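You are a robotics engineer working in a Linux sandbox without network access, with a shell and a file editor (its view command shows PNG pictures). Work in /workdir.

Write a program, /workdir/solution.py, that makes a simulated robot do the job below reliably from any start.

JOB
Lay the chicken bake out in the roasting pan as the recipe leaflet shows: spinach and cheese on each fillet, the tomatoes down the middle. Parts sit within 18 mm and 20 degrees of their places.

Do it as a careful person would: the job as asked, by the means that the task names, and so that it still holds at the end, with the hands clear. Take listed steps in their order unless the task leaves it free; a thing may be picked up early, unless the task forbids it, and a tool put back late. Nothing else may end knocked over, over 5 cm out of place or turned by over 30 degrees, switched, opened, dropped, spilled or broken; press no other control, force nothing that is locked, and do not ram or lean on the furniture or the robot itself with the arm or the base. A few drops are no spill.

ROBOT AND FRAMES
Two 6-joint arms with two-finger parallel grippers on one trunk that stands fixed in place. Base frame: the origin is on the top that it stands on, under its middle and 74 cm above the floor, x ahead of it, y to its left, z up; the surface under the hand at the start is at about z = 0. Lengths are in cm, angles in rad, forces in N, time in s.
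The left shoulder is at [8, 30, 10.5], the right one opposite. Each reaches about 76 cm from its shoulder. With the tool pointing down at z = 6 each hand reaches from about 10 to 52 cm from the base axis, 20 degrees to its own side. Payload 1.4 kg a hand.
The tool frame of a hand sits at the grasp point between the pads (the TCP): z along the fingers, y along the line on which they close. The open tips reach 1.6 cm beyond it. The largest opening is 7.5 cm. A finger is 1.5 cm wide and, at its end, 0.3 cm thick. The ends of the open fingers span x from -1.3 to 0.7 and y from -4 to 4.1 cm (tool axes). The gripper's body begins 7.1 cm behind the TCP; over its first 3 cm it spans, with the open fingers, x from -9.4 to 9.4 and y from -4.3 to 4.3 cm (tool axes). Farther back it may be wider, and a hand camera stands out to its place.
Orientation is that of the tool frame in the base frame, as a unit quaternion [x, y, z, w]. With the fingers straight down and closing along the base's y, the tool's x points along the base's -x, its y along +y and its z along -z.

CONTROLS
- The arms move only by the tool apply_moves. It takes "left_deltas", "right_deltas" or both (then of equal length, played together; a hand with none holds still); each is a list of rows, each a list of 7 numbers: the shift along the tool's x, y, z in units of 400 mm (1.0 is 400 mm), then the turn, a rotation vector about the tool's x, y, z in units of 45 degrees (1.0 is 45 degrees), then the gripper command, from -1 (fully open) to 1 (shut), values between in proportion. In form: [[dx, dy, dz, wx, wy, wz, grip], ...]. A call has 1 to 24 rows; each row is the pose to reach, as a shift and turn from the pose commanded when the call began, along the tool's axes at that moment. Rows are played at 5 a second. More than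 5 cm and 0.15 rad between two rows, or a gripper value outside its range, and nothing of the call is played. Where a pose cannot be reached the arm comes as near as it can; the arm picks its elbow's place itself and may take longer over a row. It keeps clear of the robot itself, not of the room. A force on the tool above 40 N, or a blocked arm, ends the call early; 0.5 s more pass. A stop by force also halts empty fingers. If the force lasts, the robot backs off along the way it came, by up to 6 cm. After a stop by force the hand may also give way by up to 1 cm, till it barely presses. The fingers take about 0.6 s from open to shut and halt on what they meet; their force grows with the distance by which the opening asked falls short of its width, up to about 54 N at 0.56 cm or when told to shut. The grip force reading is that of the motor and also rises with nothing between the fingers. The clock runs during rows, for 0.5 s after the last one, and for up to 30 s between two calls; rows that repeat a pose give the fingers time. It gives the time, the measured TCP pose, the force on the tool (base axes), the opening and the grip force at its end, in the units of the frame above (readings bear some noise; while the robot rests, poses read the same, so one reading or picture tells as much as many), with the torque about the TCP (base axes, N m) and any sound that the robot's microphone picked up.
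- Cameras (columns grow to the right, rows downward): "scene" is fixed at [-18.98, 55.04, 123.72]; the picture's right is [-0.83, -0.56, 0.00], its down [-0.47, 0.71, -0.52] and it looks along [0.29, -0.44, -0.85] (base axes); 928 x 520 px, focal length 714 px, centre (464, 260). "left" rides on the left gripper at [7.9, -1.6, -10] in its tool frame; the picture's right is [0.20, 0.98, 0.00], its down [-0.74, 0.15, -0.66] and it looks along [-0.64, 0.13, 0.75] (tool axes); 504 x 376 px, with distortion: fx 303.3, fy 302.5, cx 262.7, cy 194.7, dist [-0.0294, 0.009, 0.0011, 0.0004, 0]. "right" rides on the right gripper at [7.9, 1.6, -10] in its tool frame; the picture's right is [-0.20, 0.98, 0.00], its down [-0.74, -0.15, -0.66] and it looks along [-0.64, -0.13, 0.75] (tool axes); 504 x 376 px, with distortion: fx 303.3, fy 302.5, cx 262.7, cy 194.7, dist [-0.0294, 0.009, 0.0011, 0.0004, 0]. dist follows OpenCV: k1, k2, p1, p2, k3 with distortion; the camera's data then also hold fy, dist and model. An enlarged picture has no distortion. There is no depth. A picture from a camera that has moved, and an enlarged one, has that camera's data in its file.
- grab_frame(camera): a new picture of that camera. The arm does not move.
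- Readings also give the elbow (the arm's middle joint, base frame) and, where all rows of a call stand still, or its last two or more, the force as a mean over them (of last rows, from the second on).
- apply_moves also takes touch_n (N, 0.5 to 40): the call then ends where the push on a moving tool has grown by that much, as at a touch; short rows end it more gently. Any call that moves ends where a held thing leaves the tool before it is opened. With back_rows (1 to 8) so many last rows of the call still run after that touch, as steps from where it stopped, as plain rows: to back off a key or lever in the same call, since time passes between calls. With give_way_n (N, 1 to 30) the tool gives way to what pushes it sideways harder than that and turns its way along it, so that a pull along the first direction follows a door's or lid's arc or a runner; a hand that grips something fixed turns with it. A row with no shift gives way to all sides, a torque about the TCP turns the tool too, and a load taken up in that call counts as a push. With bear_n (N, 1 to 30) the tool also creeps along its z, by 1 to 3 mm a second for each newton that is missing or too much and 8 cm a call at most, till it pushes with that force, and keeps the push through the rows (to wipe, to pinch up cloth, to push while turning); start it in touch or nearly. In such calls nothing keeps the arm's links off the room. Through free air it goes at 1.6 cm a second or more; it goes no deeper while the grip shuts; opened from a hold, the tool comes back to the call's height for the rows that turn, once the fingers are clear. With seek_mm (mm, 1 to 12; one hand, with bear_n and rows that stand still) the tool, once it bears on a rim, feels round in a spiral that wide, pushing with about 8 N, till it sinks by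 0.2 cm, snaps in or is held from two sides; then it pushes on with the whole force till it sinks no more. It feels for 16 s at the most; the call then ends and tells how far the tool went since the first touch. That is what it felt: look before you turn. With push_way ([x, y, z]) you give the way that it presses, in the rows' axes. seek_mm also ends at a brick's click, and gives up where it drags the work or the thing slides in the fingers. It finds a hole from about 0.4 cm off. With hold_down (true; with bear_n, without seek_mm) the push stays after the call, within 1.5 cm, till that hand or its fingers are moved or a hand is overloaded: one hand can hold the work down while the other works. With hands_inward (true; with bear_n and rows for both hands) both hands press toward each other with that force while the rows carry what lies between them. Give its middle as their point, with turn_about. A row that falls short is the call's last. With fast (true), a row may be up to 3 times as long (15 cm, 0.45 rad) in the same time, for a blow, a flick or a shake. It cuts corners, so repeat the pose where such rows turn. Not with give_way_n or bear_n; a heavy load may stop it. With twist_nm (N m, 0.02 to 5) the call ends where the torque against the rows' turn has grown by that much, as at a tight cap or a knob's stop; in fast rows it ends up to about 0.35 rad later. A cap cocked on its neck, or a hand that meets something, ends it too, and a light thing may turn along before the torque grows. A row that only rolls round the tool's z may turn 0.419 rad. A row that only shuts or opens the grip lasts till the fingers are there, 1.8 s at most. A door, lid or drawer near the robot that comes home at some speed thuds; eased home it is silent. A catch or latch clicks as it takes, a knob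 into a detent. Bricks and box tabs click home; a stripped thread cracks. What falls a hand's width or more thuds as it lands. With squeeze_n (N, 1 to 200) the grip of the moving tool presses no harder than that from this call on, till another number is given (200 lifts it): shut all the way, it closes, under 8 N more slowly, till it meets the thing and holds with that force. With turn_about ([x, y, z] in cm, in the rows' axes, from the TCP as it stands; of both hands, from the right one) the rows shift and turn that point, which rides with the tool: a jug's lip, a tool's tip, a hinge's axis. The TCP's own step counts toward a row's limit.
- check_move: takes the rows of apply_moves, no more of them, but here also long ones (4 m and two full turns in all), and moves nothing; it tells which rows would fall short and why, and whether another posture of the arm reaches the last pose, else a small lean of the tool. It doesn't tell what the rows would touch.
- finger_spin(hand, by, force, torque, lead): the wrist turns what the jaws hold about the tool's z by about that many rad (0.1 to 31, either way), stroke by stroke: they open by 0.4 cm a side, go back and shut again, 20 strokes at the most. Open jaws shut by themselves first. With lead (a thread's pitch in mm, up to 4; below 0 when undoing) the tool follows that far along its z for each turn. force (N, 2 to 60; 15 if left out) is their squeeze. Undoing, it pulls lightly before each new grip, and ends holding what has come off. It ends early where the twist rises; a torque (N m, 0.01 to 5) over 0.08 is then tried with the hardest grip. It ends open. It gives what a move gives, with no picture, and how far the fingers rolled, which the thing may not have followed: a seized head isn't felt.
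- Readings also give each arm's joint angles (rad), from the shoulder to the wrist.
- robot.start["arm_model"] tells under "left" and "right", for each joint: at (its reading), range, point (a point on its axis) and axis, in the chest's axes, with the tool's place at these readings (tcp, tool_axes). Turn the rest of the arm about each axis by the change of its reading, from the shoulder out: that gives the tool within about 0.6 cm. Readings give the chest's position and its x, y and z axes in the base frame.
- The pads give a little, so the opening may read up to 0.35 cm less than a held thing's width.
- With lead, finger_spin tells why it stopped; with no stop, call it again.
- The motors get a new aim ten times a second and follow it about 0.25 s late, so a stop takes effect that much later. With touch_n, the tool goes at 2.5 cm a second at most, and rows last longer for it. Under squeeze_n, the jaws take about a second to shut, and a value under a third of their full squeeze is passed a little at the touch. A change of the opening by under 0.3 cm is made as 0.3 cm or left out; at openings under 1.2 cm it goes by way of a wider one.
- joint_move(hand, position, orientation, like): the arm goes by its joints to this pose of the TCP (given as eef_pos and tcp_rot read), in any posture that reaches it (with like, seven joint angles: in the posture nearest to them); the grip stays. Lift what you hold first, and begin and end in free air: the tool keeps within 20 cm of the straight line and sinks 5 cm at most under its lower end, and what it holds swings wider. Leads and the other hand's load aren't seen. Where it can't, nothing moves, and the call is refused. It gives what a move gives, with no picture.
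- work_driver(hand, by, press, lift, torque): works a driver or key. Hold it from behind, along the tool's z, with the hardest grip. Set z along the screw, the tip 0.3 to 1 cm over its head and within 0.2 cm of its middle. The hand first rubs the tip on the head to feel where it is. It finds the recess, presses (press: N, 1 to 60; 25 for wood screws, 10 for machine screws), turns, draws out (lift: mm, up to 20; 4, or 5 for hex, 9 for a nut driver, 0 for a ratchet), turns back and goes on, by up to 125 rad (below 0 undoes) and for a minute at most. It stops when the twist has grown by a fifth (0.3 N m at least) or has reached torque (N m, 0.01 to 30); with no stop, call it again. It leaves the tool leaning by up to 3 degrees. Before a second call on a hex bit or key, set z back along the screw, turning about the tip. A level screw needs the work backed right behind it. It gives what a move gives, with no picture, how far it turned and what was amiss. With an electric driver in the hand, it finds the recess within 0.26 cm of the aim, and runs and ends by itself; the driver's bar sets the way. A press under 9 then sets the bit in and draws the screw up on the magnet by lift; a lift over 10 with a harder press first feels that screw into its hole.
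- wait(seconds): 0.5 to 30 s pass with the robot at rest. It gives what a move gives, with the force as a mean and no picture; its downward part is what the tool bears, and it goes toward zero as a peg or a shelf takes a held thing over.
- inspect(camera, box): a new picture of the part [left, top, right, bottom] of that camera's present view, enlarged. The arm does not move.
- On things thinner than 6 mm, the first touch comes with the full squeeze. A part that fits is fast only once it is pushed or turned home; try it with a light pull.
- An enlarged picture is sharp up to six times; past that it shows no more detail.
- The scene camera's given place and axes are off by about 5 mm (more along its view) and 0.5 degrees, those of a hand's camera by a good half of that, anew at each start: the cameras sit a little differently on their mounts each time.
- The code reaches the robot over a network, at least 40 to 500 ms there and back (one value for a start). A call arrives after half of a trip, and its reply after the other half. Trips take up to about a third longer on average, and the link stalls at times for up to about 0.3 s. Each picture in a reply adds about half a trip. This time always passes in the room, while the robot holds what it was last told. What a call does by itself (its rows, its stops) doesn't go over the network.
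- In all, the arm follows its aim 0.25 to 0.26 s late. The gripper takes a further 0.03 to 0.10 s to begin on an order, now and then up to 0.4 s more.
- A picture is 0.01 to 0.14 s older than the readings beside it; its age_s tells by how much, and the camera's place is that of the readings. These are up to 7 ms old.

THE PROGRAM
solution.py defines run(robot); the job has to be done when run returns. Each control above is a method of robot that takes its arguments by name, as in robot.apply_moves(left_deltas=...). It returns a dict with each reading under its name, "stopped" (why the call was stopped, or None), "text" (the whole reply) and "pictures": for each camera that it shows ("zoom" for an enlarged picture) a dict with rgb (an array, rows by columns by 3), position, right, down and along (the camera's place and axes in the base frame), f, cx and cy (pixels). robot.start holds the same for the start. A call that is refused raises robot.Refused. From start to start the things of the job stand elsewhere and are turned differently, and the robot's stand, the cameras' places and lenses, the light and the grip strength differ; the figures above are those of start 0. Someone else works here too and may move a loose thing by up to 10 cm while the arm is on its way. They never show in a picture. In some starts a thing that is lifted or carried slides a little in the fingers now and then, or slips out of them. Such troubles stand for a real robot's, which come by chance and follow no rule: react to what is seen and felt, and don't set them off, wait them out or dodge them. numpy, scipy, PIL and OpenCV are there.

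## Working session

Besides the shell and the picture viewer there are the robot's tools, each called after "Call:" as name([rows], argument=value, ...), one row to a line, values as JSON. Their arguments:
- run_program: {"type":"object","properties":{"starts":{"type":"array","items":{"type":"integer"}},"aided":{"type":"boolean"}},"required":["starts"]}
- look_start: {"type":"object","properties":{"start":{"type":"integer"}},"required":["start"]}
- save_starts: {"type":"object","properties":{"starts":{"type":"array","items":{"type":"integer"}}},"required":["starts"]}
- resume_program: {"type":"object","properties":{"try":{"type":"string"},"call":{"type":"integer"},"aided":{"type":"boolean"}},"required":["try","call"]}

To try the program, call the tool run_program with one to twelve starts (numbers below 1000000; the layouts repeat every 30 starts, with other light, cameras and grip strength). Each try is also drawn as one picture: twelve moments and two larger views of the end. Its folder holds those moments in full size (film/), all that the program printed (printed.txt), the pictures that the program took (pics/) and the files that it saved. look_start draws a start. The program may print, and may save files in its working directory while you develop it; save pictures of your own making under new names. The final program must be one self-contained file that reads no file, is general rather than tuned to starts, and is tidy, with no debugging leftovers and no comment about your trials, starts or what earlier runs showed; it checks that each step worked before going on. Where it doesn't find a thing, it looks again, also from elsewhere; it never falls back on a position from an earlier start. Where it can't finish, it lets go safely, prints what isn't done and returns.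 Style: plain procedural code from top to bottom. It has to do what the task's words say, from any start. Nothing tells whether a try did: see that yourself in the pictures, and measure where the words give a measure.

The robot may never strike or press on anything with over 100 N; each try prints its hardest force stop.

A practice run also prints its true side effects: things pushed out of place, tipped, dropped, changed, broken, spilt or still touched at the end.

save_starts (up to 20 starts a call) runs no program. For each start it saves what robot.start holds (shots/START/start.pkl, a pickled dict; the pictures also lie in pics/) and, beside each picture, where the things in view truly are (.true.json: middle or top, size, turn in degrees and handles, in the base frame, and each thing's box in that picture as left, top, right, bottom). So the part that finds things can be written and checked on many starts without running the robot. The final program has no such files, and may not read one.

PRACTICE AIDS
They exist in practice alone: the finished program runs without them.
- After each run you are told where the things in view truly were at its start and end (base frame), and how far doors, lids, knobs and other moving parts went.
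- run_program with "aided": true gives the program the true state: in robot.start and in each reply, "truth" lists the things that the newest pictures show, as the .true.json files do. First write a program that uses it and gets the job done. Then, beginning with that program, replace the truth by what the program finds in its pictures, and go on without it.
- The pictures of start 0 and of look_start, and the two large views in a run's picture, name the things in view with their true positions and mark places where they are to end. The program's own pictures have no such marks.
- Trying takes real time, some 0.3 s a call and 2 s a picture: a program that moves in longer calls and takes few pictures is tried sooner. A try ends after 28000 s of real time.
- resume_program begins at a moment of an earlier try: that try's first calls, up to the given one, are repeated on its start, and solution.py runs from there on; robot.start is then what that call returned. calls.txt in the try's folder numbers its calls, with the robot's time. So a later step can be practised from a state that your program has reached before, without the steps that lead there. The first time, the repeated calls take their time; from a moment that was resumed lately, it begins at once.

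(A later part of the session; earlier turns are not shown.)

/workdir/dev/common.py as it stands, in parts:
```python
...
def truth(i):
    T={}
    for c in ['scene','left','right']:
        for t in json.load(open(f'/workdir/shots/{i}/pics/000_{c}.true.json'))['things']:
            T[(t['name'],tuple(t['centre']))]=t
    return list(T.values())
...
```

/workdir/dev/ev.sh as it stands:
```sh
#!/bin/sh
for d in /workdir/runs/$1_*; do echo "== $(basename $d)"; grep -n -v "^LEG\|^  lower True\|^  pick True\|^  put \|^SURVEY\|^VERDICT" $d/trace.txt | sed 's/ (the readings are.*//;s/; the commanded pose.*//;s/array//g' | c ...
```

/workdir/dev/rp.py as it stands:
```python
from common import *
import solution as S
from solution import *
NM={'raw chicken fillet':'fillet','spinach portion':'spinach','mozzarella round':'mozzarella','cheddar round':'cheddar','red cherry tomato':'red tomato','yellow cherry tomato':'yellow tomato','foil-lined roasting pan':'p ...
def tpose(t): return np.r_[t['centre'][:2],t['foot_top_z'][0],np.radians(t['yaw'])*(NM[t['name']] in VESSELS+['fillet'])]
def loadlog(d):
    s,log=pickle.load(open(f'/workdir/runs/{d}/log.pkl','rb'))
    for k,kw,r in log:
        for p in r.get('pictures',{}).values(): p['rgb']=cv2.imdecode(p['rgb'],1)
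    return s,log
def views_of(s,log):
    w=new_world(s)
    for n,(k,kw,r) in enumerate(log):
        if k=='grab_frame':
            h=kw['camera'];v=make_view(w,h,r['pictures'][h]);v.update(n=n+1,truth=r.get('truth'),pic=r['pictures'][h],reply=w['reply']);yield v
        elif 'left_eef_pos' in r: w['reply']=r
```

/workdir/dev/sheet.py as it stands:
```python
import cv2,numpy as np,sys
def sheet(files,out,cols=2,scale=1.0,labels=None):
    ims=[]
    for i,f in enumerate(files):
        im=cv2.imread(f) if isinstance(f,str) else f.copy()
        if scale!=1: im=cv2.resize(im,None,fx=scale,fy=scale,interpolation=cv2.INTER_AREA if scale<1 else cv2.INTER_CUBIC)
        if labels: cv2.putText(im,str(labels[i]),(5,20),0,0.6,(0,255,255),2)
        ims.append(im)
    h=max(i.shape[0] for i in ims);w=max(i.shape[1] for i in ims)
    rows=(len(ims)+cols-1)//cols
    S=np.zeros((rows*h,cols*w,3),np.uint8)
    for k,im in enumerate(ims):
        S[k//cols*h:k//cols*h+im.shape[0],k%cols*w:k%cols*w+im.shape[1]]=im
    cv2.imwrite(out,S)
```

Call:
run_program(starts=[1,3,5,6,8,12], aided=true)

```text
start 1: the program ran to its end; ended at 1709 s after 1141 calls; force stops 0; side effects: none; picture: runs/018_start1/film.png
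truly, at the start (base frame, cm): foil-lined roasting pan middle [39.5, 1.6, 2.0], turned -90.0 degrees; raw chicken fillet middle [42.8, 35.8, 1.5], turned -8.0 degrees; spinach portion middle [47.3, -20.3, 1.2], turned -90.0 degrees; mozzarella round middle [47.3, -27.7, 1.2], turned -90.0 degrees; red cherry tomato middle [33.9, -34.7, 1.7], turned -90.0 degrees; raw chicken fillet middle [42.2, 26.8, 1.5], turned -180.0 degrees; spinach portion middle [40.6, -20.3, 1.2], turned -40.0 degrees; cheddar round middle [33.9, -27.7, 1.2], turned -90.0 degrees; yellow cherry tomato middle [47.5, -36.5, 1.7], turned 56.0 degrees; raw chicken fillet middle [29.2, 36.7, 1.5], turned 0.0 degrees; spinach portion middle [33.9, -20.3, 1.2], turned 10.0 degrees; cheddar round middle [15.7, -25.5, 0.8], turned -109.0 degrees; yellow cherry tomato middle [40.8, -33.6, 1.7], turned 77.0 degrees; raw chicken fillet middle [28.6, 27.7, 1.5], turned 172.0 degrees; spinach portion middle [26.9, -23.6, 1.2], turned 36.0 degrees; mozzarella round middle [42.0, -26.8, 1.2], turned 97.0 degrees
truly, at the end (base frame, cm): foil-lined roasting pan middle [39.5, 1.6, 2.0], turned -90.0 degrees; raw chicken fillet middle [34.2, -4.7, 1.5], turned -89.0 degrees; spinach portion middle [33.9, 8.2, 3.4], turned -113.0 degrees; mozzarella round middle [34.9, -4.5, 5.0], turned -50.0 degrees; red cherry tomato middle [39.6, 11.7, 1.7], turned -50.0 degrees; raw chicken fillet middle [45.1, -4.9, 1.5], turned -90.0 degrees; spinach portion middle [45.4, 8.7, 3.4], turned -8.0 degrees; cheddar round middle [45.0, -4.9, 5.0], turned -170.0 degrees; yellow cherry tomato middle [39.6, -1.5, 1.7], turned -16.0 degrees; raw chicken fillet middle [45.1, 8.3, 1.5], turned -90.0 degrees; spinach portion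 middle [45.1, -4.9, 3.4], turned -70.0 degrees; cheddar round middle [33.9, 8.4, 5.0], turned -141.0 degrees; yellow cherry tomato middle [39.5, 5.0, 1.7], turned -115.0 degrees; raw chicken fillet middle [34.0, 8.2, 1.5], turned -90.0 degrees; spinach portion middle [34.0, -4.5, 3.4], turned 60.0 degrees; mozzarella round middle [45.3, 8.6, 5.0], turned 137.0 degrees
The chicken bake is laid out.
VERDICT ['red tomato unlisted'] worst 1.0 cm 1 deg {'survey': 2, 'leg': 18, 'relay': 2} fz 2 cpu 98

start 3: the program ran to its end; ended at 1423 s after 1212 calls; force stops 0; side effects: none; picture: runs/018_start3/film.png
truly, at the start (base frame, cm): foil-lined roasting pan middle [33.3, -3.2, 2.0], turned -91.0 degrees; raw chicken fillet middle [40.1, 34.4, 1.5], turned 8.0 degrees; spinach portion middle [47.3, -25.3, 1.2], turned -90.0 degrees; mozzarella round middle [49.4, -33.2, 1.2], turned -19.0 degrees; red cherry tomato middle [33.2, -41.2, 1.7], turned 43.0 degrees; raw chicken fillet middle [41.9, 25.6, 1.5], turned -164.0 degrees; spinach portion middle [40.6, -25.3, 1.2], turned -40.0 degrees; cheddar round middle [33.9, -32.7, 1.2], turned -90.0 degrees; yellow cherry tomato middle [47.3, -39.7, 1.7], turned -90.0 degrees; raw chicken fillet middle [26.8, 31.6, 1.5], turned 16.0 degrees; spinach portion middle [32.1, -24.5, 1.2], turned 151.0 degrees; cheddar round middle [27.2, -32.7, 1.2], turned -90.0 degrees; yellow cherry tomato middle [40.6, -39.7, 1.7], turned -90.0 degrees; raw chicken fillet middle [28.6, 22.8, 1.5], turned -172.0 degrees; spinach portion middle [25.5, -25.7, 1.2], turned 0.0 degrees; mozzarella round middle [41.3, -33.5, 1.2], turned 26.0 degrees
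truly, at the end (base frame, cm): foil-lined roasting pan middle [33.3, -3.3, 2.0], turned -91.0 degrees; raw chicken fillet middle [39.0, 3.2, 1.5], turned -90.0 degrees; spinach portion middle [27.8, -9.6, 3.4], turned -59.0 degrees; mozzarella round middle [27.8, -9.6, 5.0], turned 21.0 degrees; red cherry tomato middle [33.3, -13.1, 1.7], turned 138.0 degrees; raw chicken fillet middle [27.8, 3.4, 1.5], turned -91.0 degrees; spinach portion middle [38.9, 3.4, 3.4], turned 104.0 degrees; cheddar round middle [28.2, 3.4, 5.0], turned -26.0 degrees; yellow cherry tomato middle [33.3, -6.6, 1.7], turned -74.0 degrees; raw chicken fillet middle [27.8, -9.6, 1.5], turned -91.0 degrees; spinach portion middle [27.9, 3.4, 3.4], turned 144.0 degrees; cheddar round middle [38.7, -10.0, 5.0], turned -49.0 degrees; yellow cherry tomato middle [33.4, 0.2, 1.7], turned -50.0 degrees; raw chicken fillet middle [38.7, -9.5, 1.5], turned -91.0 degrees; spinach portion middle [38.8, -9.9, 3.4], turned 32.0 degrees; mozzarella round middle [38.9, 3.5, 5.0], turned -174.0 degrees
The chicken bake is laid out.
VERDICT ['red tomato unlisted'] worst 0.4 cm 1 deg {'survey': 2, 'leg': 20, 'relay': 3, 'stop': 2, 'new': 2, 'adrift': 2} fz 7 cpu 102

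start 5: the program ran to its end; ended at 1399 s after 1180 calls; force stops 0; side effects: none; picture: runs/018_start5/film.png
truly, at the start (base frame, cm): foil-lined roasting pan middle [38.4, 2.7, 2.0], turned -94.0 degrees; raw chicken fillet middle [39.1, 40.7, 1.5], turned 11.0 degrees; spinach portion middle [40.5, -28.8, 1.2], turned 52.0 degrees; mozzarella round middle [49.1, -26.6, 1.2], turned 160.0 degrees; red cherry tomato middle [33.9, -34.7, 1.7], turned -90.0 degrees; raw chicken fillet middle [41.4, 32.0, 1.5], turned -161.0 degrees; spinach portion middle [41.4, -18.4, 1.2], turned 178.0 degrees; cheddar round middle [33.9, -27.7, 1.2], turned -90.0 degrees; yellow cherry tomato middle [47.3, -34.7, 1.7], turned -90.0 degrees; raw chicken fillet middle [24.9, 37.3, 1.5], turned -71.0 degrees; spinach portion middle [26.1, -17.9, 1.2], turned -84.0 degrees; cheddar round middle [17.8, -29.2, 0.8], turned -80.0 degrees; yellow cherry tomato middle [40.6, -34.7, 1.7], turned -90.0 degrees; raw chicken fillet middle [28.3, 28.4, 1.5], turned -169.0 degrees; spinach portion middle [27.3, -30.9, 1.2], turned -60.0 degrees; mozzarella round middle [33.2, -19.0, 1.2], turned 41.0 degrees
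truly, at the end (base frame, cm): foil-lined roasting pan middle [38.4, 2.7, 2.0], turned -94.0 degrees; raw chicken fillet middle [44.2, 8.7, 1.5], turned -93.0 degrees; spinach portion middle [44.5, 9.1, 3.4], turned 94.0 degrees; mozzarella round middle [32.4, -3.2, 5.0], turned -159.0 degrees; red cherry tomato middle [39.2, 12.6, 1.7], turned -57.0 degrees; raw chicken fillet middle [43.3, -4.2, 1.5], turned -94.0 degrees; spinach portion middle [43.1, -3.9, 3.4], turned -160.0 degrees; cheddar round middle [43.2, -3.8, 5.0], turned 38.0 degrees; yellow cherry tomato middle [38.5, 6.1, 1.7], turned 78.0 degrees; raw chicken fillet middle [32.4, -3.6, 1.5], turned -94.0 degrees; spinach portion middle [33.1, 9.5, 3.4], turned 52.0 degrees; cheddar round middle [33.1, 9.5, 5.0], turned 130.0 degrees; yellow cherry tomato middle [38.3, -0.6, 1.7], turned -90.0 degrees; raw chicken fillet middle [33.2, 9.6, 1.5], turned -94.0 degrees; spinach portion middle [32.4, -3.0, 3.4], turned -13.0 degrees; mozzarella round middle [44.1, 9.3, 5.0], turned 81.0 degrees
The chicken bake is laid out.
VERDICT ['red tomato unlisted'] worst 0.6 cm 1 deg {'survey': 2, 'leg': 19, 'relay': 3, 'stop': 1, 'new': 1, 'adrift': 1} fz 3 cpu 99

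start 6: the program ran to its end; ended at 1680 s after 1260 calls; force stops 0; side effects: none; picture: runs/018_start6/film.png
truly, at the start (base frame, cm): foil-lined roasting pan middle [28.9, -2.5, 2.0], turned -173.0 degrees; raw chicken fillet middle [40.8, 29.3, 1.5], turned 0.0 degrees; spinach portion middle [47.3, -30.3, 1.2], turned -90.0 degrees; mozzarella round middle [47.3, -37.7, 1.2], turned -90.0 degrees; red cherry tomato middle [33.9, -44.7, 1.7], turned -90.0 degrees; raw chicken fillet middle [41.5, 20.3, 1.5], turned -172.0 degrees; spinach portion middle [40.6, -30.3, 1.2], turned -40.0 degrees; cheddar round middle [27.5, -41.3, 1.2], turned 135.0 degrees; yellow cherry tomato middle [47.3, -44.7, 1.7], turned -90.0 degrees; raw chicken fillet middle [27.3, 28.3, 1.5], turned 8.0 degrees; spinach portion middle [33.9, -30.3, 1.2], turned 10.0 degrees; cheddar round middle [18.5, -37.6, 0.8], turned -8.0 degrees; yellow cherry tomato middle [40.6, -44.7, 1.7], turned -90.0 degrees; raw chicken fillet middle [27.9, 19.3, 1.5], turned -180.0 degrees; spinach portion middle [27.2, -30.3, 1.2], turned 60.0 degrees; mozzarella round middle [37.8, -38.5, 1.2], turned -24.0 degrees
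truly, at the end (base frame, cm): foil-lined roasting pan middle [28.9, -2.5, 2.0], turned -173.0 degrees; raw chicken fillet middle [34.6, 3.8, 1.5], turned -173.0 degrees; spinach portion middle [34.7, 3.9, 3.4], turned -32.0 degrees; mozzarella round middle [36.1, -7.1, 5.0], turned -41.0 degrees; red cherry tomato middle [38.7, -1.2, 1.7], turned 38.0 degrees; raw chicken fillet middle [35.7, -7.1, 1.5], turned -173.0 degrees; spinach portion middle [23.5, -8.7, 3.4], turned 12.0 degrees; cheddar round middle [23.4, -8.7, 5.0], turned -146.0 degrees; yellow cherry tomato middle [25.8, -2.8, 1.7], turned 14.0 degrees; raw chicken fillet middle [23.2, -8.5, 1.5], turned -172.0 degrees; spinach portion middle [35.8, -7.0, 3.4], turned 43.0 degrees; cheddar round middle [34.6, 3.7, 5.0], turned 24.0 degrees; yellow cherry tomato middle [32.7, -1.9, 1.7], turned 6.0 degrees; raw chicken fillet middle [21.7, 2.2, 1.5], turned -171.0 degrees; spinach portion middle [21.7, 2.1, 3.4], turned 124.0 degrees; mozzarella round middle [21.8, 2.0, 5.0], turned 55.0 degrees
The chicken bake is laid out.
VERDICT ['red tomato unlisted'] worst 0.6 cm 2 deg {'survey': 3, 'leg': 17, 'relay': 1, 'slid': 1} fz 5 cpu 113

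start 8: the program ran to its end; ended at 1491 s after 1112 calls; force stops 0; side effects: none; picture: runs/018_start8/film.png
truly, at the start (base frame, cm): foil-lined roasting pan middle [36.8, 23.8, 2.0], turned -92.0 degrees; raw chicken fillet middle [41.3, 56.8, 1.5], turned -6.0 degrees; spinach portion middle [47.3, -0.3, 1.2], turned -90.0 degrees; mozzarella round middle [46.6, -9.3, 1.2], turned 1.0 degrees; red cherry tomato middle [33.9, -14.7, 1.7], turned -90.0 degrees; raw chicken fillet middle [40.9, 47.8, 1.5], turned -178.0 degrees; spinach portion middle [40.6, -0.3, 1.2], turned -40.0 degrees; cheddar round middle [28.9, -9.1, 1.2], turned 153.0 degrees; yellow cherry tomato middle [47.3, -14.7, 1.7], turned -90.0 degrees; raw chicken fillet middle [27.7, 57.3, 1.5], turned 2.0 degrees; spinach portion middle [33.9, -0.3, 1.2], turned 10.0 degrees; cheddar round middle [12.1, -15.7, 0.8], turned -108.0 degrees; yellow cherry tomato middle [40.6, -14.7, 1.7], turned -90.0 degrees; raw chicken fillet middle [24.5, 48.6, 1.6], turned 14.0 degrees; spinach portion middle [27.2, -0.3, 1.2], turned 60.0 degrees; mozzarella round middle [40.6, -7.7, 1.2], turned -90.0 degrees
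truly, at the end (base frame, cm): foil-lined roasting pan middle [36.8, 23.8, 2.0], turned -92.0 degrees; raw chicken fillet middle [31.4, 30.7, 1.5], turned -92.0 degrees; spinach portion middle [31.2, 30.7, 3.4], turned 62.0 degrees; mozzarella round middle [31.2, 17.9, 5.0], turned 41.0 degrees; red cherry tomato middle [36.4, 14.1, 1.7], turned -49.0 degrees; raw chicken fillet middle [42.4, 29.9, 1.5], turned -91.0 degrees; spinach portion middle [41.8, 17.5, 3.4], turned 81.0 degrees; cheddar round middle [41.9, 17.2, 5.0], turned -79.0 degrees; yellow cherry tomato middle [36.7, 20.6, 1.7], turned 6.0 degrees; raw chicken fillet middle [41.9, 17.2, 1.5], turned -92.0 degrees; spinach portion middle [42.5, 30.2, 3.4], turned 50.0 degrees; cheddar round middle [31.4, 30.7, 5.0], turned -116.0 degrees; yellow cherry tomato middle [36.7, 27.1, 1.7], turned -43.0 degrees; raw chicken fillet middle [30.9, 17.3, 1.5], turned -91.0 degrees; spinach portion middle [31.0, 17.4, 3.4], turned 69.0 degrees; mozzarella round middle [42.5, 30.3, 5.0], turned 0.0 degrees
The chicken bake is laid out.
VERDICT ['red tomato unlisted'] worst 0.5 cm 1 deg {'survey': 2, 'leg': 17, 'relay': 1} fz 3 cpu 97

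start 12: the program ran to its end; ended at 1397 s after 1250 calls; force stops 0; side effects: none; picture: runs/018_start12/film.png
truly, at the start (base frame, cm): foil-lined roasting pan middle [32.9, 14.2, 2.0], turned -84.0 degrees; raw chicken fillet middle [40.9, 50.9, 1.5], turned 6.0 degrees; spinach portion middle [47.3, -10.3, 1.2], turned -90.0 degrees; mozzarella round middle [47.3, -17.7, 1.2], turned -90.0 degrees; red cherry tomato middle [33.9, -24.7, 1.7], turned -90.0 degrees; raw chicken fillet middle [42.5, 42.1, 1.5], turned -166.0 degrees; spinach portion middle [40.6, -10.3, 1.2], turned -40.0 degrees; cheddar round middle [33.9, -17.7, 1.2], turned -90.0 degrees; yellow cherry tomato middle [49.3, -24.0, 1.7], turned 129.0 degrees; spinach portion middle [33.9, -10.3, 1.2], turned 10.0 degrees; cheddar round middle [10.6, -17.6, 0.8], turned -148.0 degrees; yellow cherry tomato middle [40.6, -24.7, 1.7], turned -90.0 degrees; raw chicken fillet middle [29.1, 39.7, 1.5], turned -174.0 degrees; spinach portion middle [26.0, -13.0, 1.2], turned 28.0 degrees; mozzarella round middle [40.6, -17.7, 1.2], turned -90.0 degrees; red cherry tomato middle [27.2, -24.7, 1.7], turned -90.0 degrees
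truly, at the end (base frame, cm): foil-lined roasting pan middle [32.9, 14.2, 2.0], turned -84.0 degrees; raw chicken fillet middle [37.6, 21.3, 1.5], turned -83.0 degrees; spinach portion middle [27.3, 20.9, 3.4], turned -43.0 degrees; mozzarella round middle [28.2, 7.2, 5.0], turned -42.0 degrees; red cherry tomato middle [34.0, 4.4, 1.7], turned -65.0 degrees; raw chicken fillet middle [26.9, 20.4, 1.5], turned -83.0 degrees; spinach portion middle [38.9, 8.3, 3.4], turned -149.0 degrees; cheddar round middle [38.9, 8.4, 5.0], turned -178.0 degrees; yellow cherry tomato middle [32.8, 17.8, 1.7], turned -151.0 degrees; raw chicken fillet middle [28.1, 7.1, 1.5], turned -81.0 degrees; spinach portion middle [28.1, 7.4, 3.4], turned 34.0 degrees; cheddar round middle [27.2, 20.5, 5.0], turned 156.0 degrees; yellow cherry tomato middle [33.2, 11.1, 1.7], turned 71.0 degrees; raw chicken fillet middle [39.1, 8.3, 1.5], turned -84.0 degrees; spinach portion middle [37.8, 21.4, 3.4], turned -173.0 degrees; mozzarella round middle [37.9, 21.5, 5.0], turned -105.0 degrees
The chicken bake is laid out.
VERDICT OK worst 1.0 cm 3 deg {'note': 668, 'survey': 2, 'leg': 21, 'relay': 4, 'nopick': 1, 'gone': 1, 'new': 1} fz 2 cpu 111
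```

```bash
cd /workdir && sh dev/ev.sh 018 260 | grep -v "^[0-9]*:  !! call .* \(wait\|grab_frame\|check_move\|apply_moves\) \[" | head -60; grep -m3 "!!" runs/018_start12/trace.txt | cut -c1-400
```

```text
== 018_start1
== 018_start12
425:  LOOK call 684 gone [('spinach', ([ 25.98, -13.15,   0.42,  -0.  ]), '[-1.8  2.3  0. ]')] new [('spinach', ([ 27.84, -15.6 ,   0.4 ,   0.  ]), '[ 0.  -0.1  0. ]')] stale False []
426:  pick False gap 7.5 seen 0 err [-1.8  2.3  0. ]
== 018_start3
4:  !! call 175 apply_moves stopped in row 9 (left hand): the held thing left the tool
6:  LOOK call 179 gone [] new [('fillet', ([40.78, 34.45,  0.42,  0.1 ]), '[-0.  0.  0.] -1')] stale False []
9:  ADRIFT call 181 left
21:  !! call 302 apply_moves stopped in row 9 (left hand): the held thing left the tool
23:  LOOK call 306 gone [] new [('fillet', ([40.84, 26.68,  0.41,  3.46]), '[0.  0.1 0. ] -1')] stale False []
26:  ADRIFT call 308 left
== 018_start5
14:  !! call 263 apply_moves stopped in row 6 (left hand): the held thing left the tool
16:  LOOK call 267 gone [] new [('fillet', ([28.68, 28.43,  0.4 ,  3.33]), '[-0.   0.1  0. ] -0')] stale False []
19:  ADRIFT call 269 left
== 018_start6
5:  SLID [-0.1  -0.    0.66]
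== 018_start8
  !! call 2 apply_moves ['head pan, tilt: [0.155, 0.939]']
  !! call 4 apply_moves ['head pan, tilt: [0.155, 0.939]']
  !! call 6 apply_moves ['head pan, tilt: [0.155, 0.939]']
```

View /workdir/runs/018_start1/film.png

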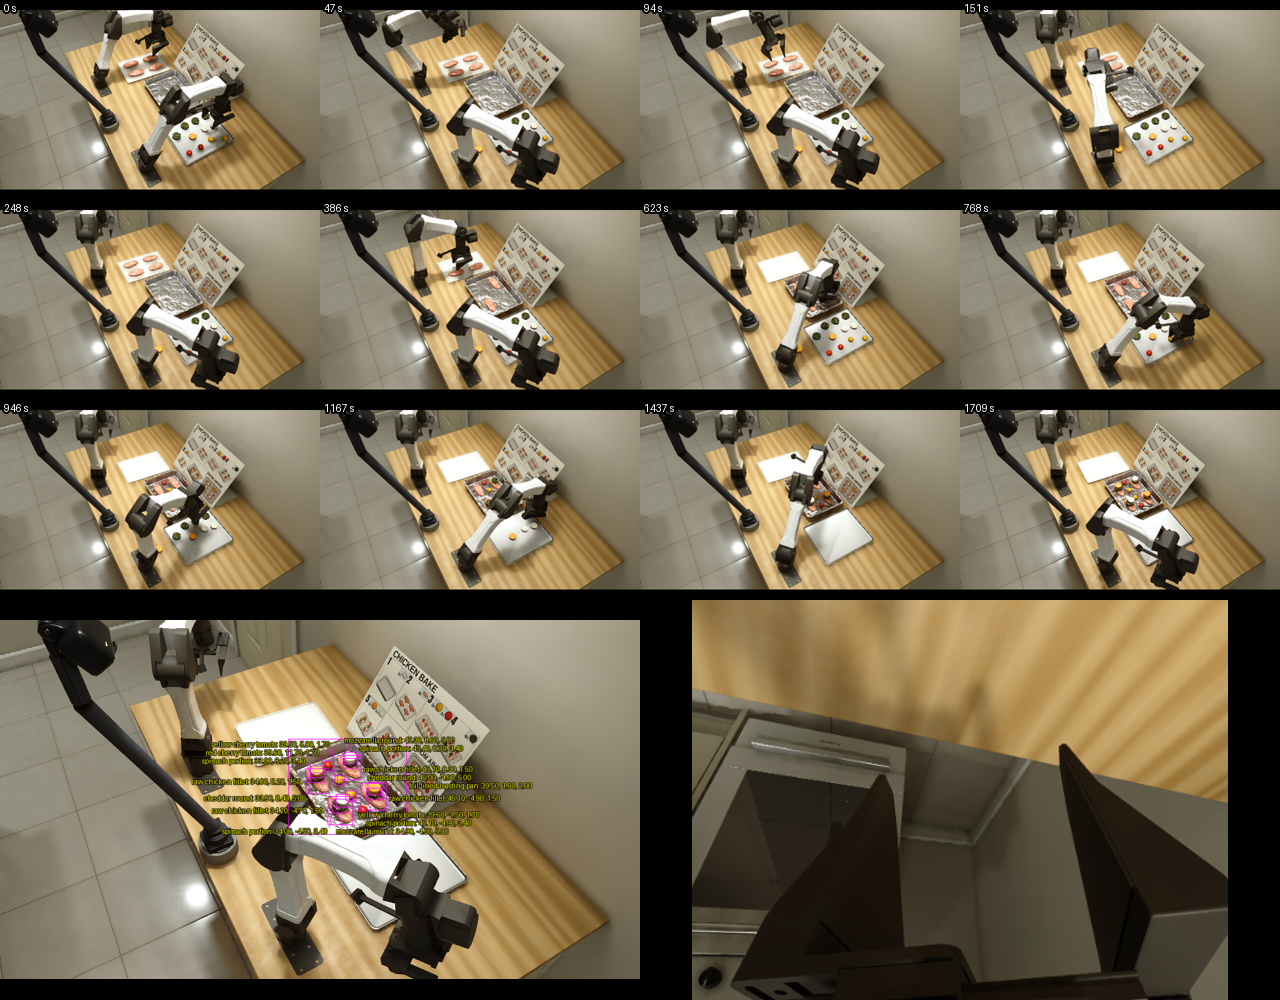

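```bash
cd /workdir && sed -n 1,30p runs/018_start3/trace.txt | cut -c1-250; echo; sed -n 10,24p runs/018_start5/trace.txt | cut -c1-250; cat dev/calls.py; python dev/calls.py 018_start3 166 182 left fillet
```

```text
SURVEY call 155 n 16 pan 33.2 -3.2 0.0 -91 (17/0); fille 34.3 28.6 -0.1 -79 (13/0); toppi 37.1 -32.6 -0.0 -90 (14/0); fille 40.1 34.4 0.4 7 (7/0); fille 28.6 22.9 0.4 -172 (7/0); fille 26.8 31.7 0.5 15 (6/0); fille 41.9 25.6 0.4 -164 (9/0); red t 33.
LEG call 155 t 173.3 fillet [40.11 34.4   0.39  0.13] -> [38.83  3.24  0.4  -1.58] left tilt 0 cant 0 rise 0.3 ('fillet', (-6.5, 5.5))
  lower True calls 3 miss [ 0.02 -0.13  0.02] aim dz -0.18 force [0.5, 0.9, 2.4] gap 7.2 q [ 0.12  0.51  1.6   1.03 -0.03 -0.03] self 14.7
  !! call 175 apply_moves stopped in row 9 (left hand): the held thing left the tool; the commanded pose is now the measured one
  pick True gap 3.7 seen 1 err [ 0. -0. -0.] -1
  LOOK call 179 gone [] new [('fillet', array([40.78, 34.45,  0.42,  0.1 ]), '[-0.  0.  0.] -1')] stale False []
  put [ 1.31 31.16 -0.01  1.71] seen 1 known False err [-0.7 -0.  -0. ] 0
LEG call 179 t 217.7 fillet [40.78 34.45  0.42  0.1 ] -> [38.83  3.23  0.4  -1.58] left tilt 0 cant 0 rise 0.3 ('fillet', (-6.5, 5.5))
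  ADRIFT call 181 left
  lower True calls 3 miss [ 0.06 -0.02  0.04] aim dz -0.23 force [-1.5, -0.3, 1.4] gap 7.2 q [ 0.12  0.54  1.57  1.04 -0.03 -0.  ] self 14.8
  pick True gap 4.64 seen 1 err [-0.   0.1  0. ] -1
  lower True calls 3 miss [-0.02 -0.11  0.07] aim dz -0.27 force [1.3, -0.5, 3.6] gap 4.8 q [-0.77  0.78  1.17  1.2  -0.03  0.8 ] self 17.7
  put [-0.04 -0.09  0.02  0.01] seen 1 known True err [-0.2 -0.1  0. ] -0
LEG call 226 t 268.4 fillet [26.84 31.7   0.45  0.27] -> [27.65 -9.63  0.4  -1.58] left tilt 5 cant 0 rise 0.3 ('fillet', (6.5, -5.5))
  lower True calls 4 miss [ 0.02  0.02 -0.06] aim dz -0.04 force [-1.1, 0.5, 1.9] gap 7.2 q [ 0.09 -0.07  2.3   0.82 -0.05 -0.19] self 4.4
  pick True gap 4.58 seen 1 err [0.  0.1 0. ] -1
  lower True calls 6 miss [-0.03  0.1   0.17] aim dz -0.19 force [1.0, -3.1, 4.0] gap 4.8 q [-1.1   0.86  0.98  1.21  0.02  0.46] self 13.5
  put [-0.05  0.07  0.03 -0.  ] seen 1 known True err [-0.2 -0.1  0. ] 0
LEG call 280 t 330.6 fillet [41.96 25.63  0.36  3.41] -> [30.82  3.32  0.4   3.91] left tilt 0 cant 0 rise 0.3 RELAY
  lower True calls 3 miss [-0.07 -0.04  0.04] aim dz -0.23 force [-2.2, 0.0, 1.0] gap 7.2 q [-0.08  0.57  1.51  1.06 -0.03 -0.39] self 17.0
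  !! call 302 apply_moves stopped in row 9 (left hand): the held thing left the tool; the commanded pose is now the measured one
  pick True gap 3.72 seen 1 err [ 0.1  0.  -0. ] -1
  LOOK call 306 gone [] new [('fillet', array([40.84, 26.68,  0.41,  3.46]), '[0.  0.1 0. ] -1')] stale False []
  put [11.14 22.31 -0.04 -0.5 ] seen 1 known False err [ 1.2 -1.  -0. ] -4
LEG call 306 t 362.9 fillet [40.84 26.68  0.41  3.46] -> [30.82  3.33  0.4   3.91] left tilt 0 cant 0 rise 0.3 RELAY
  ADRIFT call 308 left
  lower True calls 3 miss [-0.01  0.07 -0.  ] aim dz -0.22 force [-0.8, -0.2, 1.0] gap 7.2 q [-0.06  0.52  1.59  1.04 -0.03 -0.4 ] self 16.8
  pick True gap 4.66 seen 1 err [0.  0.1 0. ] -1
  lower True calls 3 miss [-0.05  0.03 -0.12] aim dz -0.08 force [0.4, 0.2, 1.5] gap 4.8 q [-0.71  0.43  1.72  1.   -0.03 -1.5 ] self 21.2
  put [ 0.03  0.12  0.03 -0.01] seen 1 known True err [-0. -0.  0.] -0

  lower True calls 3 miss [-0.05 -0.12  0.15] aim dz -0.12 force [1.6, -1.5, 0.4] gap 4.8 q [-0.96  0.8   1.12  1.23  0.02  0.7 ] self 16.4
  put [-0.13 -0.14  0.02 -0.01] seen 1 known True err [0.  0.1 0. ] -0
LEG call 241 t 287.5 fillet [28.33 28.56  0.44  3.34] -> [36.19  6.4   0.4   2.29] left tilt 0 cant 0 rise 0.3 RELAY
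  lower True calls 3 miss [ 0.11  0.07 -0.06] aim dz -0.03 force [0.3, -0.7, 2.4] gap 7.2 q [-0.01  0.07  2.18  0.9   0.04 -0.2 ] self 7.1
  !! call 263 apply_moves stopped in row 6 (left hand): the held thing left the tool; the commanded pose is now the measured one
  pick True gap 2.33 seen 1 err [0.  0.2 0. ] 1
  LOOK call 267 gone [] new [('fillet', array([28.68, 28.43,  0.4 ,  3.33]), '[-0.   0.1  0. ] -0')] stale False []
  put [-7.87 22.16  0.04  1.05] seen 1 known False err [-0.4  0.3  0. ] 1
LEG call 267 t 319.5 fillet [28.68 28.43  0.4   3.33] -> [36.19  6.4   0.4   2.29] left tilt 0 cant 0 rise 0.3 RELAY
  ADRIFT call 269 left
  lower True calls 3 miss [-0.06 -0.05  0.09] aim dz -0.16 force [0.2, -0.2, 1.2] gap 7.2 q [-0.02  0.08  2.16  0.9   0.03 -0.19] self 7.3
  pick True gap 4.65 seen 1 err [-0.   0.1  0. ] -0
  lower True calls 3 miss [-0.03  0.02 -0.06] aim dz -0.10 force [-1.8, 0.8, 0.2] gap 4.8 q [-0.67  0.65  1.36  1.14  0.03  0.2 ] self 15.1
  put [ 0.04 -0.15  0.01  0.01] seen 1 known True err [0.1 0.1 0. ] 1
LEG call 314 t 368.1 fillet [36.23  6.26  0.41  2.3 ] -> [33.38  9.59  0.4  -1.63] left tilt -5 cant 0 rise 0.3 ('fillet', (-6.5, -5.5))
from rp import *
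s,log=pickle.load(open(f'/workdir/runs/{sys.argv[1]}/log.pkl','rb'));a,b=int(sys.argv[2]),int(sys.argv[3]);h=sys.argv[4];nm=sys.argv[5] if len(sys.argv)>5 else None
A=forward(h,read_joints(h,s))
for n,(k,kw,r) in enumerate(log[:b],1):
    if k=='apply_moves' and h+'_deltas' in kw:
        row=np.array(kw[h+'_deltas'][-1]);p,R=A;A=(p+R@row[:3]*40,R@Rotation.from_rotvec(row[3:6]*np.pi/4).as_matrix())
        if r['stopped']:A=forward(h,read_joints(h,r))
    if k=='joint_move' and kw['hand']==h:A=(np.array(kw['position']),Rotation.from_quat(kw['orientation']).as_matrix())
    if n<a or k=='check_move': continue
    t=''
    if nm and r.get('truth'):
        c=[x for x in r['truth'] if nm in x['name']]
        if c and h+'_eef_pos' in r: x=min(c,key=lambda x:np.linalg.norm(np.array(x['centre'])-r[h+'_eef_pos']));t=f"{x['centre']} {x['foot_top_z']} {x['yaw']}"
    if h+'_eef_pos' not in r: print(n,k);continue
    print(n,k[:5],len(kw.get(h+'_deltas',[])),'t',r['time_s'],'pos',np.array(r[h+'_eef_pos']),'aim-',A[0]-r[h+'_eef_pos'],'F',r[h+'_wrist_force'],'gap',r[h+'_finger_gap'],'q2 %.2f'%read_joints(h,r)[2],t,'STOP' if r['stopped'] else '')
166 wait 0 t 202.0 pos [40.04 34.38  5.23] aim- [ 0.14  0.04 -0.17] F [0.2, 0.0, 1.4] gap 7.1 q2 1.53 [40.1, 34.4, 1.5] [0.4, 2.6] 8.0 
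167 wait 0 t 203.1 pos [40.03 34.38  5.22] aim- [ 0.15  0.04 -0.16] F [-1.3, -0.5, 1.6] gap 7.1 q2 1.53 [40.1, 34.4, 1.5] [0.4, 2.6] 8.0 
168 grab_frame
170 apply 11 t 206.7 pos [40.13 34.25  2.16] aim- [ 0.18  0.22 -0.19] F [0.4, 1.0, 1.4] gap 7.1 q2 1.60 [40.1, 34.4, 1.5] [0.4, 2.6] 8.0 
171 wait 0 t 207.8 pos [40.16 34.25  2.14] aim- [ 0.15  0.22 -0.17] F [0.5, 0.9, 2.4] gap 7.1 q2 1.60 [40.1, 34.4, 1.5] [0.4, 2.6] 8.0 
173 apply 8 t 211.9 pos [40.21 34.39  2.02] aim- [ 0.1   0.08 -0.05] F [-4.9, -1.1, 0.9] gap 4.68 q2 1.61 [40.2, 34.3, 1.5] [0.4, 2.6] 8.0 
175 apply 9 t 214.4 pos [40.34 34.31  7.67] aim- [ 0.03 -0.01  0.02] F [0.5, 0.4, -2.9] gap 3.7 q2 1.44 [40.8, 34.4, 1.5] [0.4, 2.6] 7.0 STOP
176 wait 0 t 215.7 pos [40.3  34.32  7.65] aim- [ 0.07 -0.02  0.04] F [0.7, 0.0, 0.4] gap 1.9 q2 1.44 [40.8, 34.4, 1.5] [0.4, 2.6] 7.0 
178 apply 4 t 217.7 pos [40.3  34.34  7.65] aim- [ 0.07 -0.04  0.04] F [-0.4, -0.5, -1.4] gap 5.84 q2 1.44 [40.8, 34.4, 1.5] [0.4, 2.6] 7.0 
179 grab_frame
181 apply 5 t 220.5 pos [40.44 34.32 10.  ] aim- [-0.09 -0.02  0.19] F [-0.6, -0.1, -1.9] gap 5.84 q2 1.34 [40.8, 34.4, 1.5] [0.4, 2.6] 7.0 
182 joint 0 t 221.3 pos [40.41 34.35 10.03] aim- [-0.06 -0.05  0.16] F [-1.4, 0.3, -1.6] gap 5.84 q2 1.34 [40.8, 34.4, 1.5] [0.4, 2.6] 7.0 
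```

View /workdir/runs/018_start12/film.png

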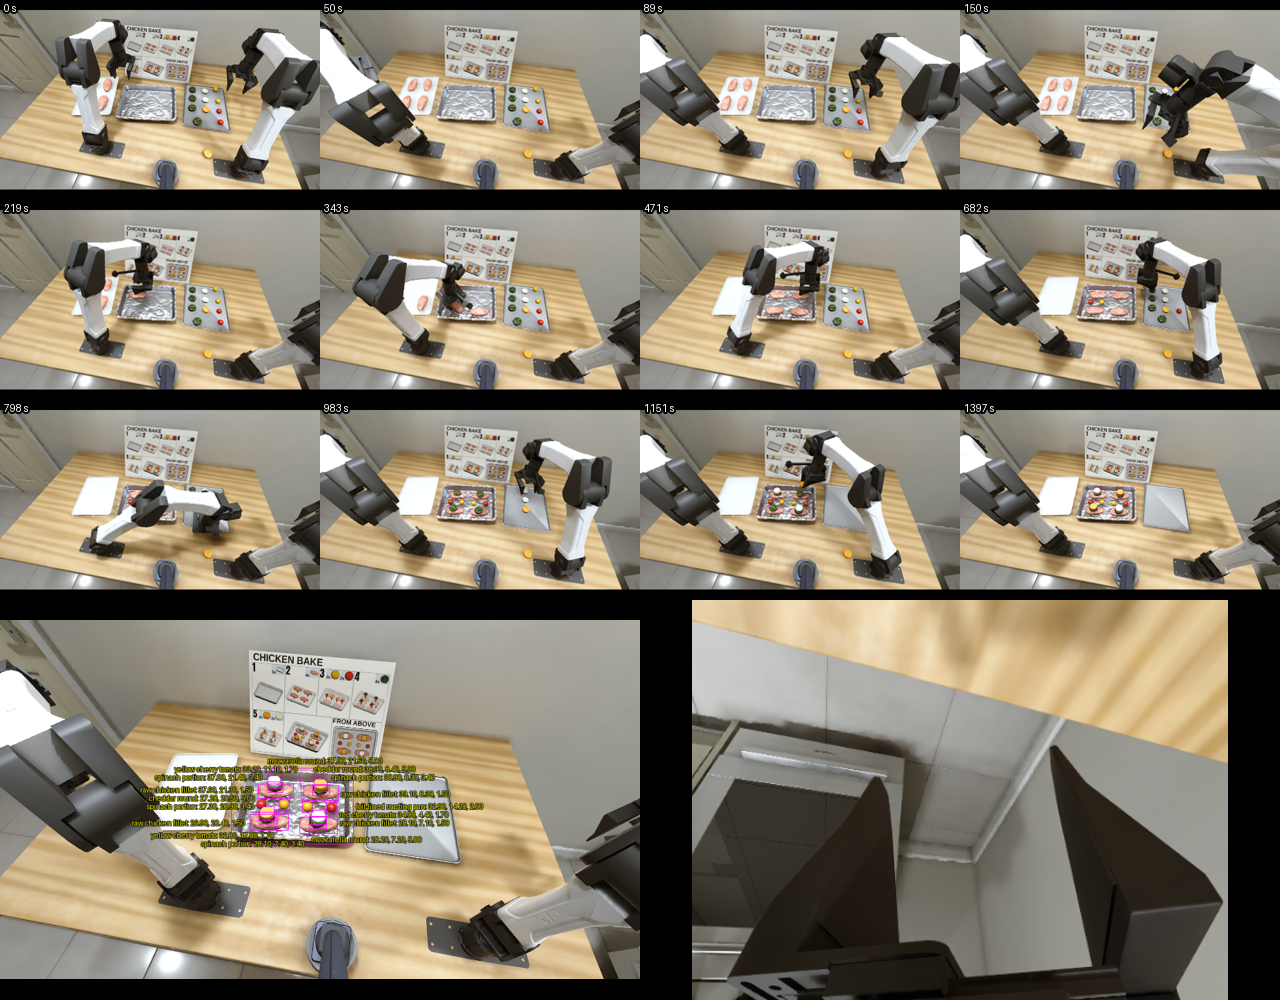

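```bash
cd /workdir && cat dev/common.py; cd dev; python - <<'E'
from common import *
for i in range(20):
    try:
        t=truth(i)
    except Exception as e:
        print(i,e);continue
    t = t if isinstance(t,list) else list(t.values())
    print(i,[(x['name'][:10],x['centre'],x['yaw']) for x in t if 'pan' in x['name'] or 'leaf' in x['name']])
E
awk 'length>110' ../src/*.py | wc -l; awk 'length>100' ../src/*.py | wc -l; python -m pyflakes ../solution.py 2>&1 | head; python -m pycodestyle --version
```

```text
import numpy as np,cv2,json,pickle,sys,os,glob
sys.path.insert(0,'/workdir/dev'); sys.path.insert(0,'/workdir')
from sheet import sheet
np.set_printoptions(precision=2,suppress=True,linewidth=160)
def start(i): return pickle.load(open(f'/workdir/shots/{i}/start.pkl','rb'))
def truth(i):
    T={}
    for c in ['scene','left','right']:
        for t in json.load(open(f'/workdir/shots/{i}/pics/000_{c}.true.json'))['things']:
            T[(t['name'],tuple(t['centre']))]=t
    return list(T.values())
def loadpic(f):
    f=f[:-4] if f.endswith('.png') else f
    p=json.load(open(f+'.json'))
    for k in ('position','right','down','along','dist'):
        if k in p: p[k]=np.array(p[k],float)
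    p['rgb']=cv2.imread(f+'.png')[:,:,::-1].copy()
    return p
def proj(p,X):
    d=np.asarray(X,float)-p['position']
    z=d@p['along']
    return np.stack([p['cx']+p['f']*(d@p['right'])/z,p['cy']+p.get('fy',p['f'])*(d@p['down'])/z],-1)
def back(p,uv,z):
    uv=np.asarray(uv,float)
    r=p['along']+(uv[...,:1]-p['cx'])/p['f']*p['right']+(uv[...,1:]-p['cy'])/p.get('fy',p['f'])*p['down']
    return p['position']+r*((z-p['position'][2])/r[...,2:])
0 [('foil-lined', [31.3, -7.6, 2.0], -87.0)]
1 [('foil-lined', [39.5, 1.6, 2.0], -90.0)]
2 [('foil-lined', [28.9, 1.6, 2.0], -7.0)]
3 [('foil-lined', [33.3, -3.2, 2.0], -91.0)]
4 [('foil-lined', [36.8, 13.9, 2.0], -86.0)]
5 [('foil-lined', [38.4, 2.7, 2.0], -94.0)]
6 [('foil-lined', [28.9, -2.5, 2.0], -173.0)]
7 [('foil-lined', [36.4, 3.2, 2.0], -97.0)]
8 [('foil-lined', [36.8, 23.8, 2.0], -92.0)]
9 [('foil-lined', [35.2, 24.1, 2.0], -89.0)]
10 [('foil-lined', [33.0, 4.0, 2.0], -99.0)]
11 [('foil-lined', [35.3, 1.9, 2.0], -91.0)]
12 [('foil-lined', [32.9, 14.2, 2.0], -84.0)]
13 [('foil-lined', [31.6, -2.0, 2.0], -23.0)]
14 [('foil-lined', [36.4, 3.2, 2.0], -90.0)]
15 [('foil-lined', [38.7, 12.5, 2.0], -93.0)]
16 [('foil-lined', [37.3, 3.0, 2.0], -90.0)]
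17 [('foil-lined', [35.3, 23.3, 2.0], -90.0)]
18 [('foil-lined', [36.9, 8.5, 2.0], -89.0)]
19 [('foil-lined', [36.0, 2.3, 2.0], -87.0)]
9
75
python3.13: No module named pyflakes
python3.13: No module named pycodestyle
```

```bash
cd /workdir && cat src/[a-e]_*.py > /tmp/all.py && python - <<'E'
import ast,re,collections
src=open('/tmp/all.py').read(); t=ast.parse(src)
loads=collections.Counter(n.id for n in ast.walk(t) if isinstance(n,ast.Name) and isinstance(n.ctx,ast.Load))
top=[]
for n in t.body:
    if isinstance(n,ast.FunctionDef): top.append(n.name)
    elif isinstance(n,ast.Assign):
        for x in n.targets: top+=[m.id for m in ast.walk(x) if isinstance(m,ast.Name)]
    elif isinstance(n,(ast.Import,ast.ImportFrom)): top+=[(a.asname or a.name) for a in n.names]
print('unused top',[n for n in top if not loads[n]])
for f in ast.walk(t):
    if isinstance(f,ast.FunctionDef):
        st={n.id for n in ast.walk(f) if isinstance(n,ast.Name) and isinstance(n.ctx,ast.Store)}|{a.arg for a in f.args.args}
        ld={n.id for n in ast.walk(f) if isinstance(n,ast.Name) and isinstance(n.ctx,ast.Load)}
        u=st-ld-{'_'}
        if u: print(f.name,u)
        sh=st&set(top)
        if sh: print(' shadows',f.name,sh)
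print('no docstring',[f.name for f in t.body if isinstance(f,ast.FunctionDef) and not ast.get_docstring(f)])
E
grep -n '.\{101,\}' src/*.py | awk -F: '{print $1":"$2": "length($0)-length($1)-length($2)-2}' | tr '\n' ' '
```

```text
unused top ['run']
 shadows unhidden {'rise'}
 shadows gripper_points {'lower'}
 shadows grasp_pose {'rise'}
 shadows hold_options {'rise'}
no docstring ['circle', 'rounded_box', 'wrap', 'box_distance', 'wrist_motor', 'read_joints', 'new_world', 'arm_errors', 'add_thing', 'pose_of', 'fresh_doubt', 'things_named', 'to_thing', 'paint', 'ramp', 'project', 'sample', 'smooth', 'vessel_marks', 'is_seen', 'is_missed', 'grasp_clearance', 'set_gap', 'let_go', 'open_wide', 'take_view', 'tool_now', 'nominal_pose', 'is_holding', 'run']
src/a_facts.py:48: 101 src/a_facts.py:81: 101 src/a_facts.py:131: 103 src/a_facts.py:188: 103 src/b_world.py:99: 104 src/b_world.py:124: 102 src/b_world.py:141: 102 src/b_world.py:159: 107 src/b_world.py:175: 102 src/b_world.py:184: 101 src/b_world.py:203: 103 src/b_world.py:229: 101 src/b_world.py:251: 103 src/b_world.py:281: 101 src/b_world.py:324: 102 src/c_fit.py:58: 101 src/c_fit.py:60: 102 src/c_fit.py:65: 106 src/c_fit.py:115: 112 src/c_fit.py:116: 101 src/c_fit.py:142: 113 src/c_fit.py:154: 106 src/c_fit.py:161: 107 src/c_fit.py:167: 107 src/c_fit.py:168: 110 src/c_fit.py:199: 103 src/c_fit.py:222: 111 src/c_fit.py:227: 106 src/c_fit.py:272: 101 src/c_fit.py:306: 108 src/c_fit.py:316: 105 src/c_fit.py:339: 105 src/c_fit.py:377: 110 src/c_fit.py:383: 108 src/c_fit.py:393: 102 src/c_fit.py:398: 106 src/c_fit.py:399: 109 src/c_fit.py:405: 119 src/d_plan.py:44: 104 src/d_plan.py:58: 102 src/d_plan.py:72: 105 src/d_plan.py:87: 112 src/d_plan.py:94: 104 src/d_plan.py:115: 103 src/d_plan.py:125: 103 src/d_plan.py:128: 107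 src/d_plan.py:133: 102 src/d_plan.py:140: 109 src/d_plan.py:144: 104 src/d_plan.py:154: 111 src/d_plan.py:183: 102 src/d_plan.py:195: 103 src/d_plan.py:228: 103 src/d_plan.py:237: 101 src/e_job.py:20: 108 src/e_job.py:82: 105 src/e_job.py:111: 112 src/e_job.py:130: 107 src/e_job.py:138: 112 src/e_job.py:142: 101 src/e_job.py:153: 107 src/e_job.py:186: 102 src/e_job.py:194: 106 src/e_job.py:195: 106 src/e_job.py:214: 101 src/e_job.py:238: 101 src/e_job.py:252: 104 src/e_job.py:258: 112 src/e_job.py:272: 105 src/e_job.py:276: 106 src/e_job.py:304: 102 src/e_job.py:314: 105 src/e_job.py:316: 103 src/e_job.py:359: 105 src/e_job.py:385: 105 
```

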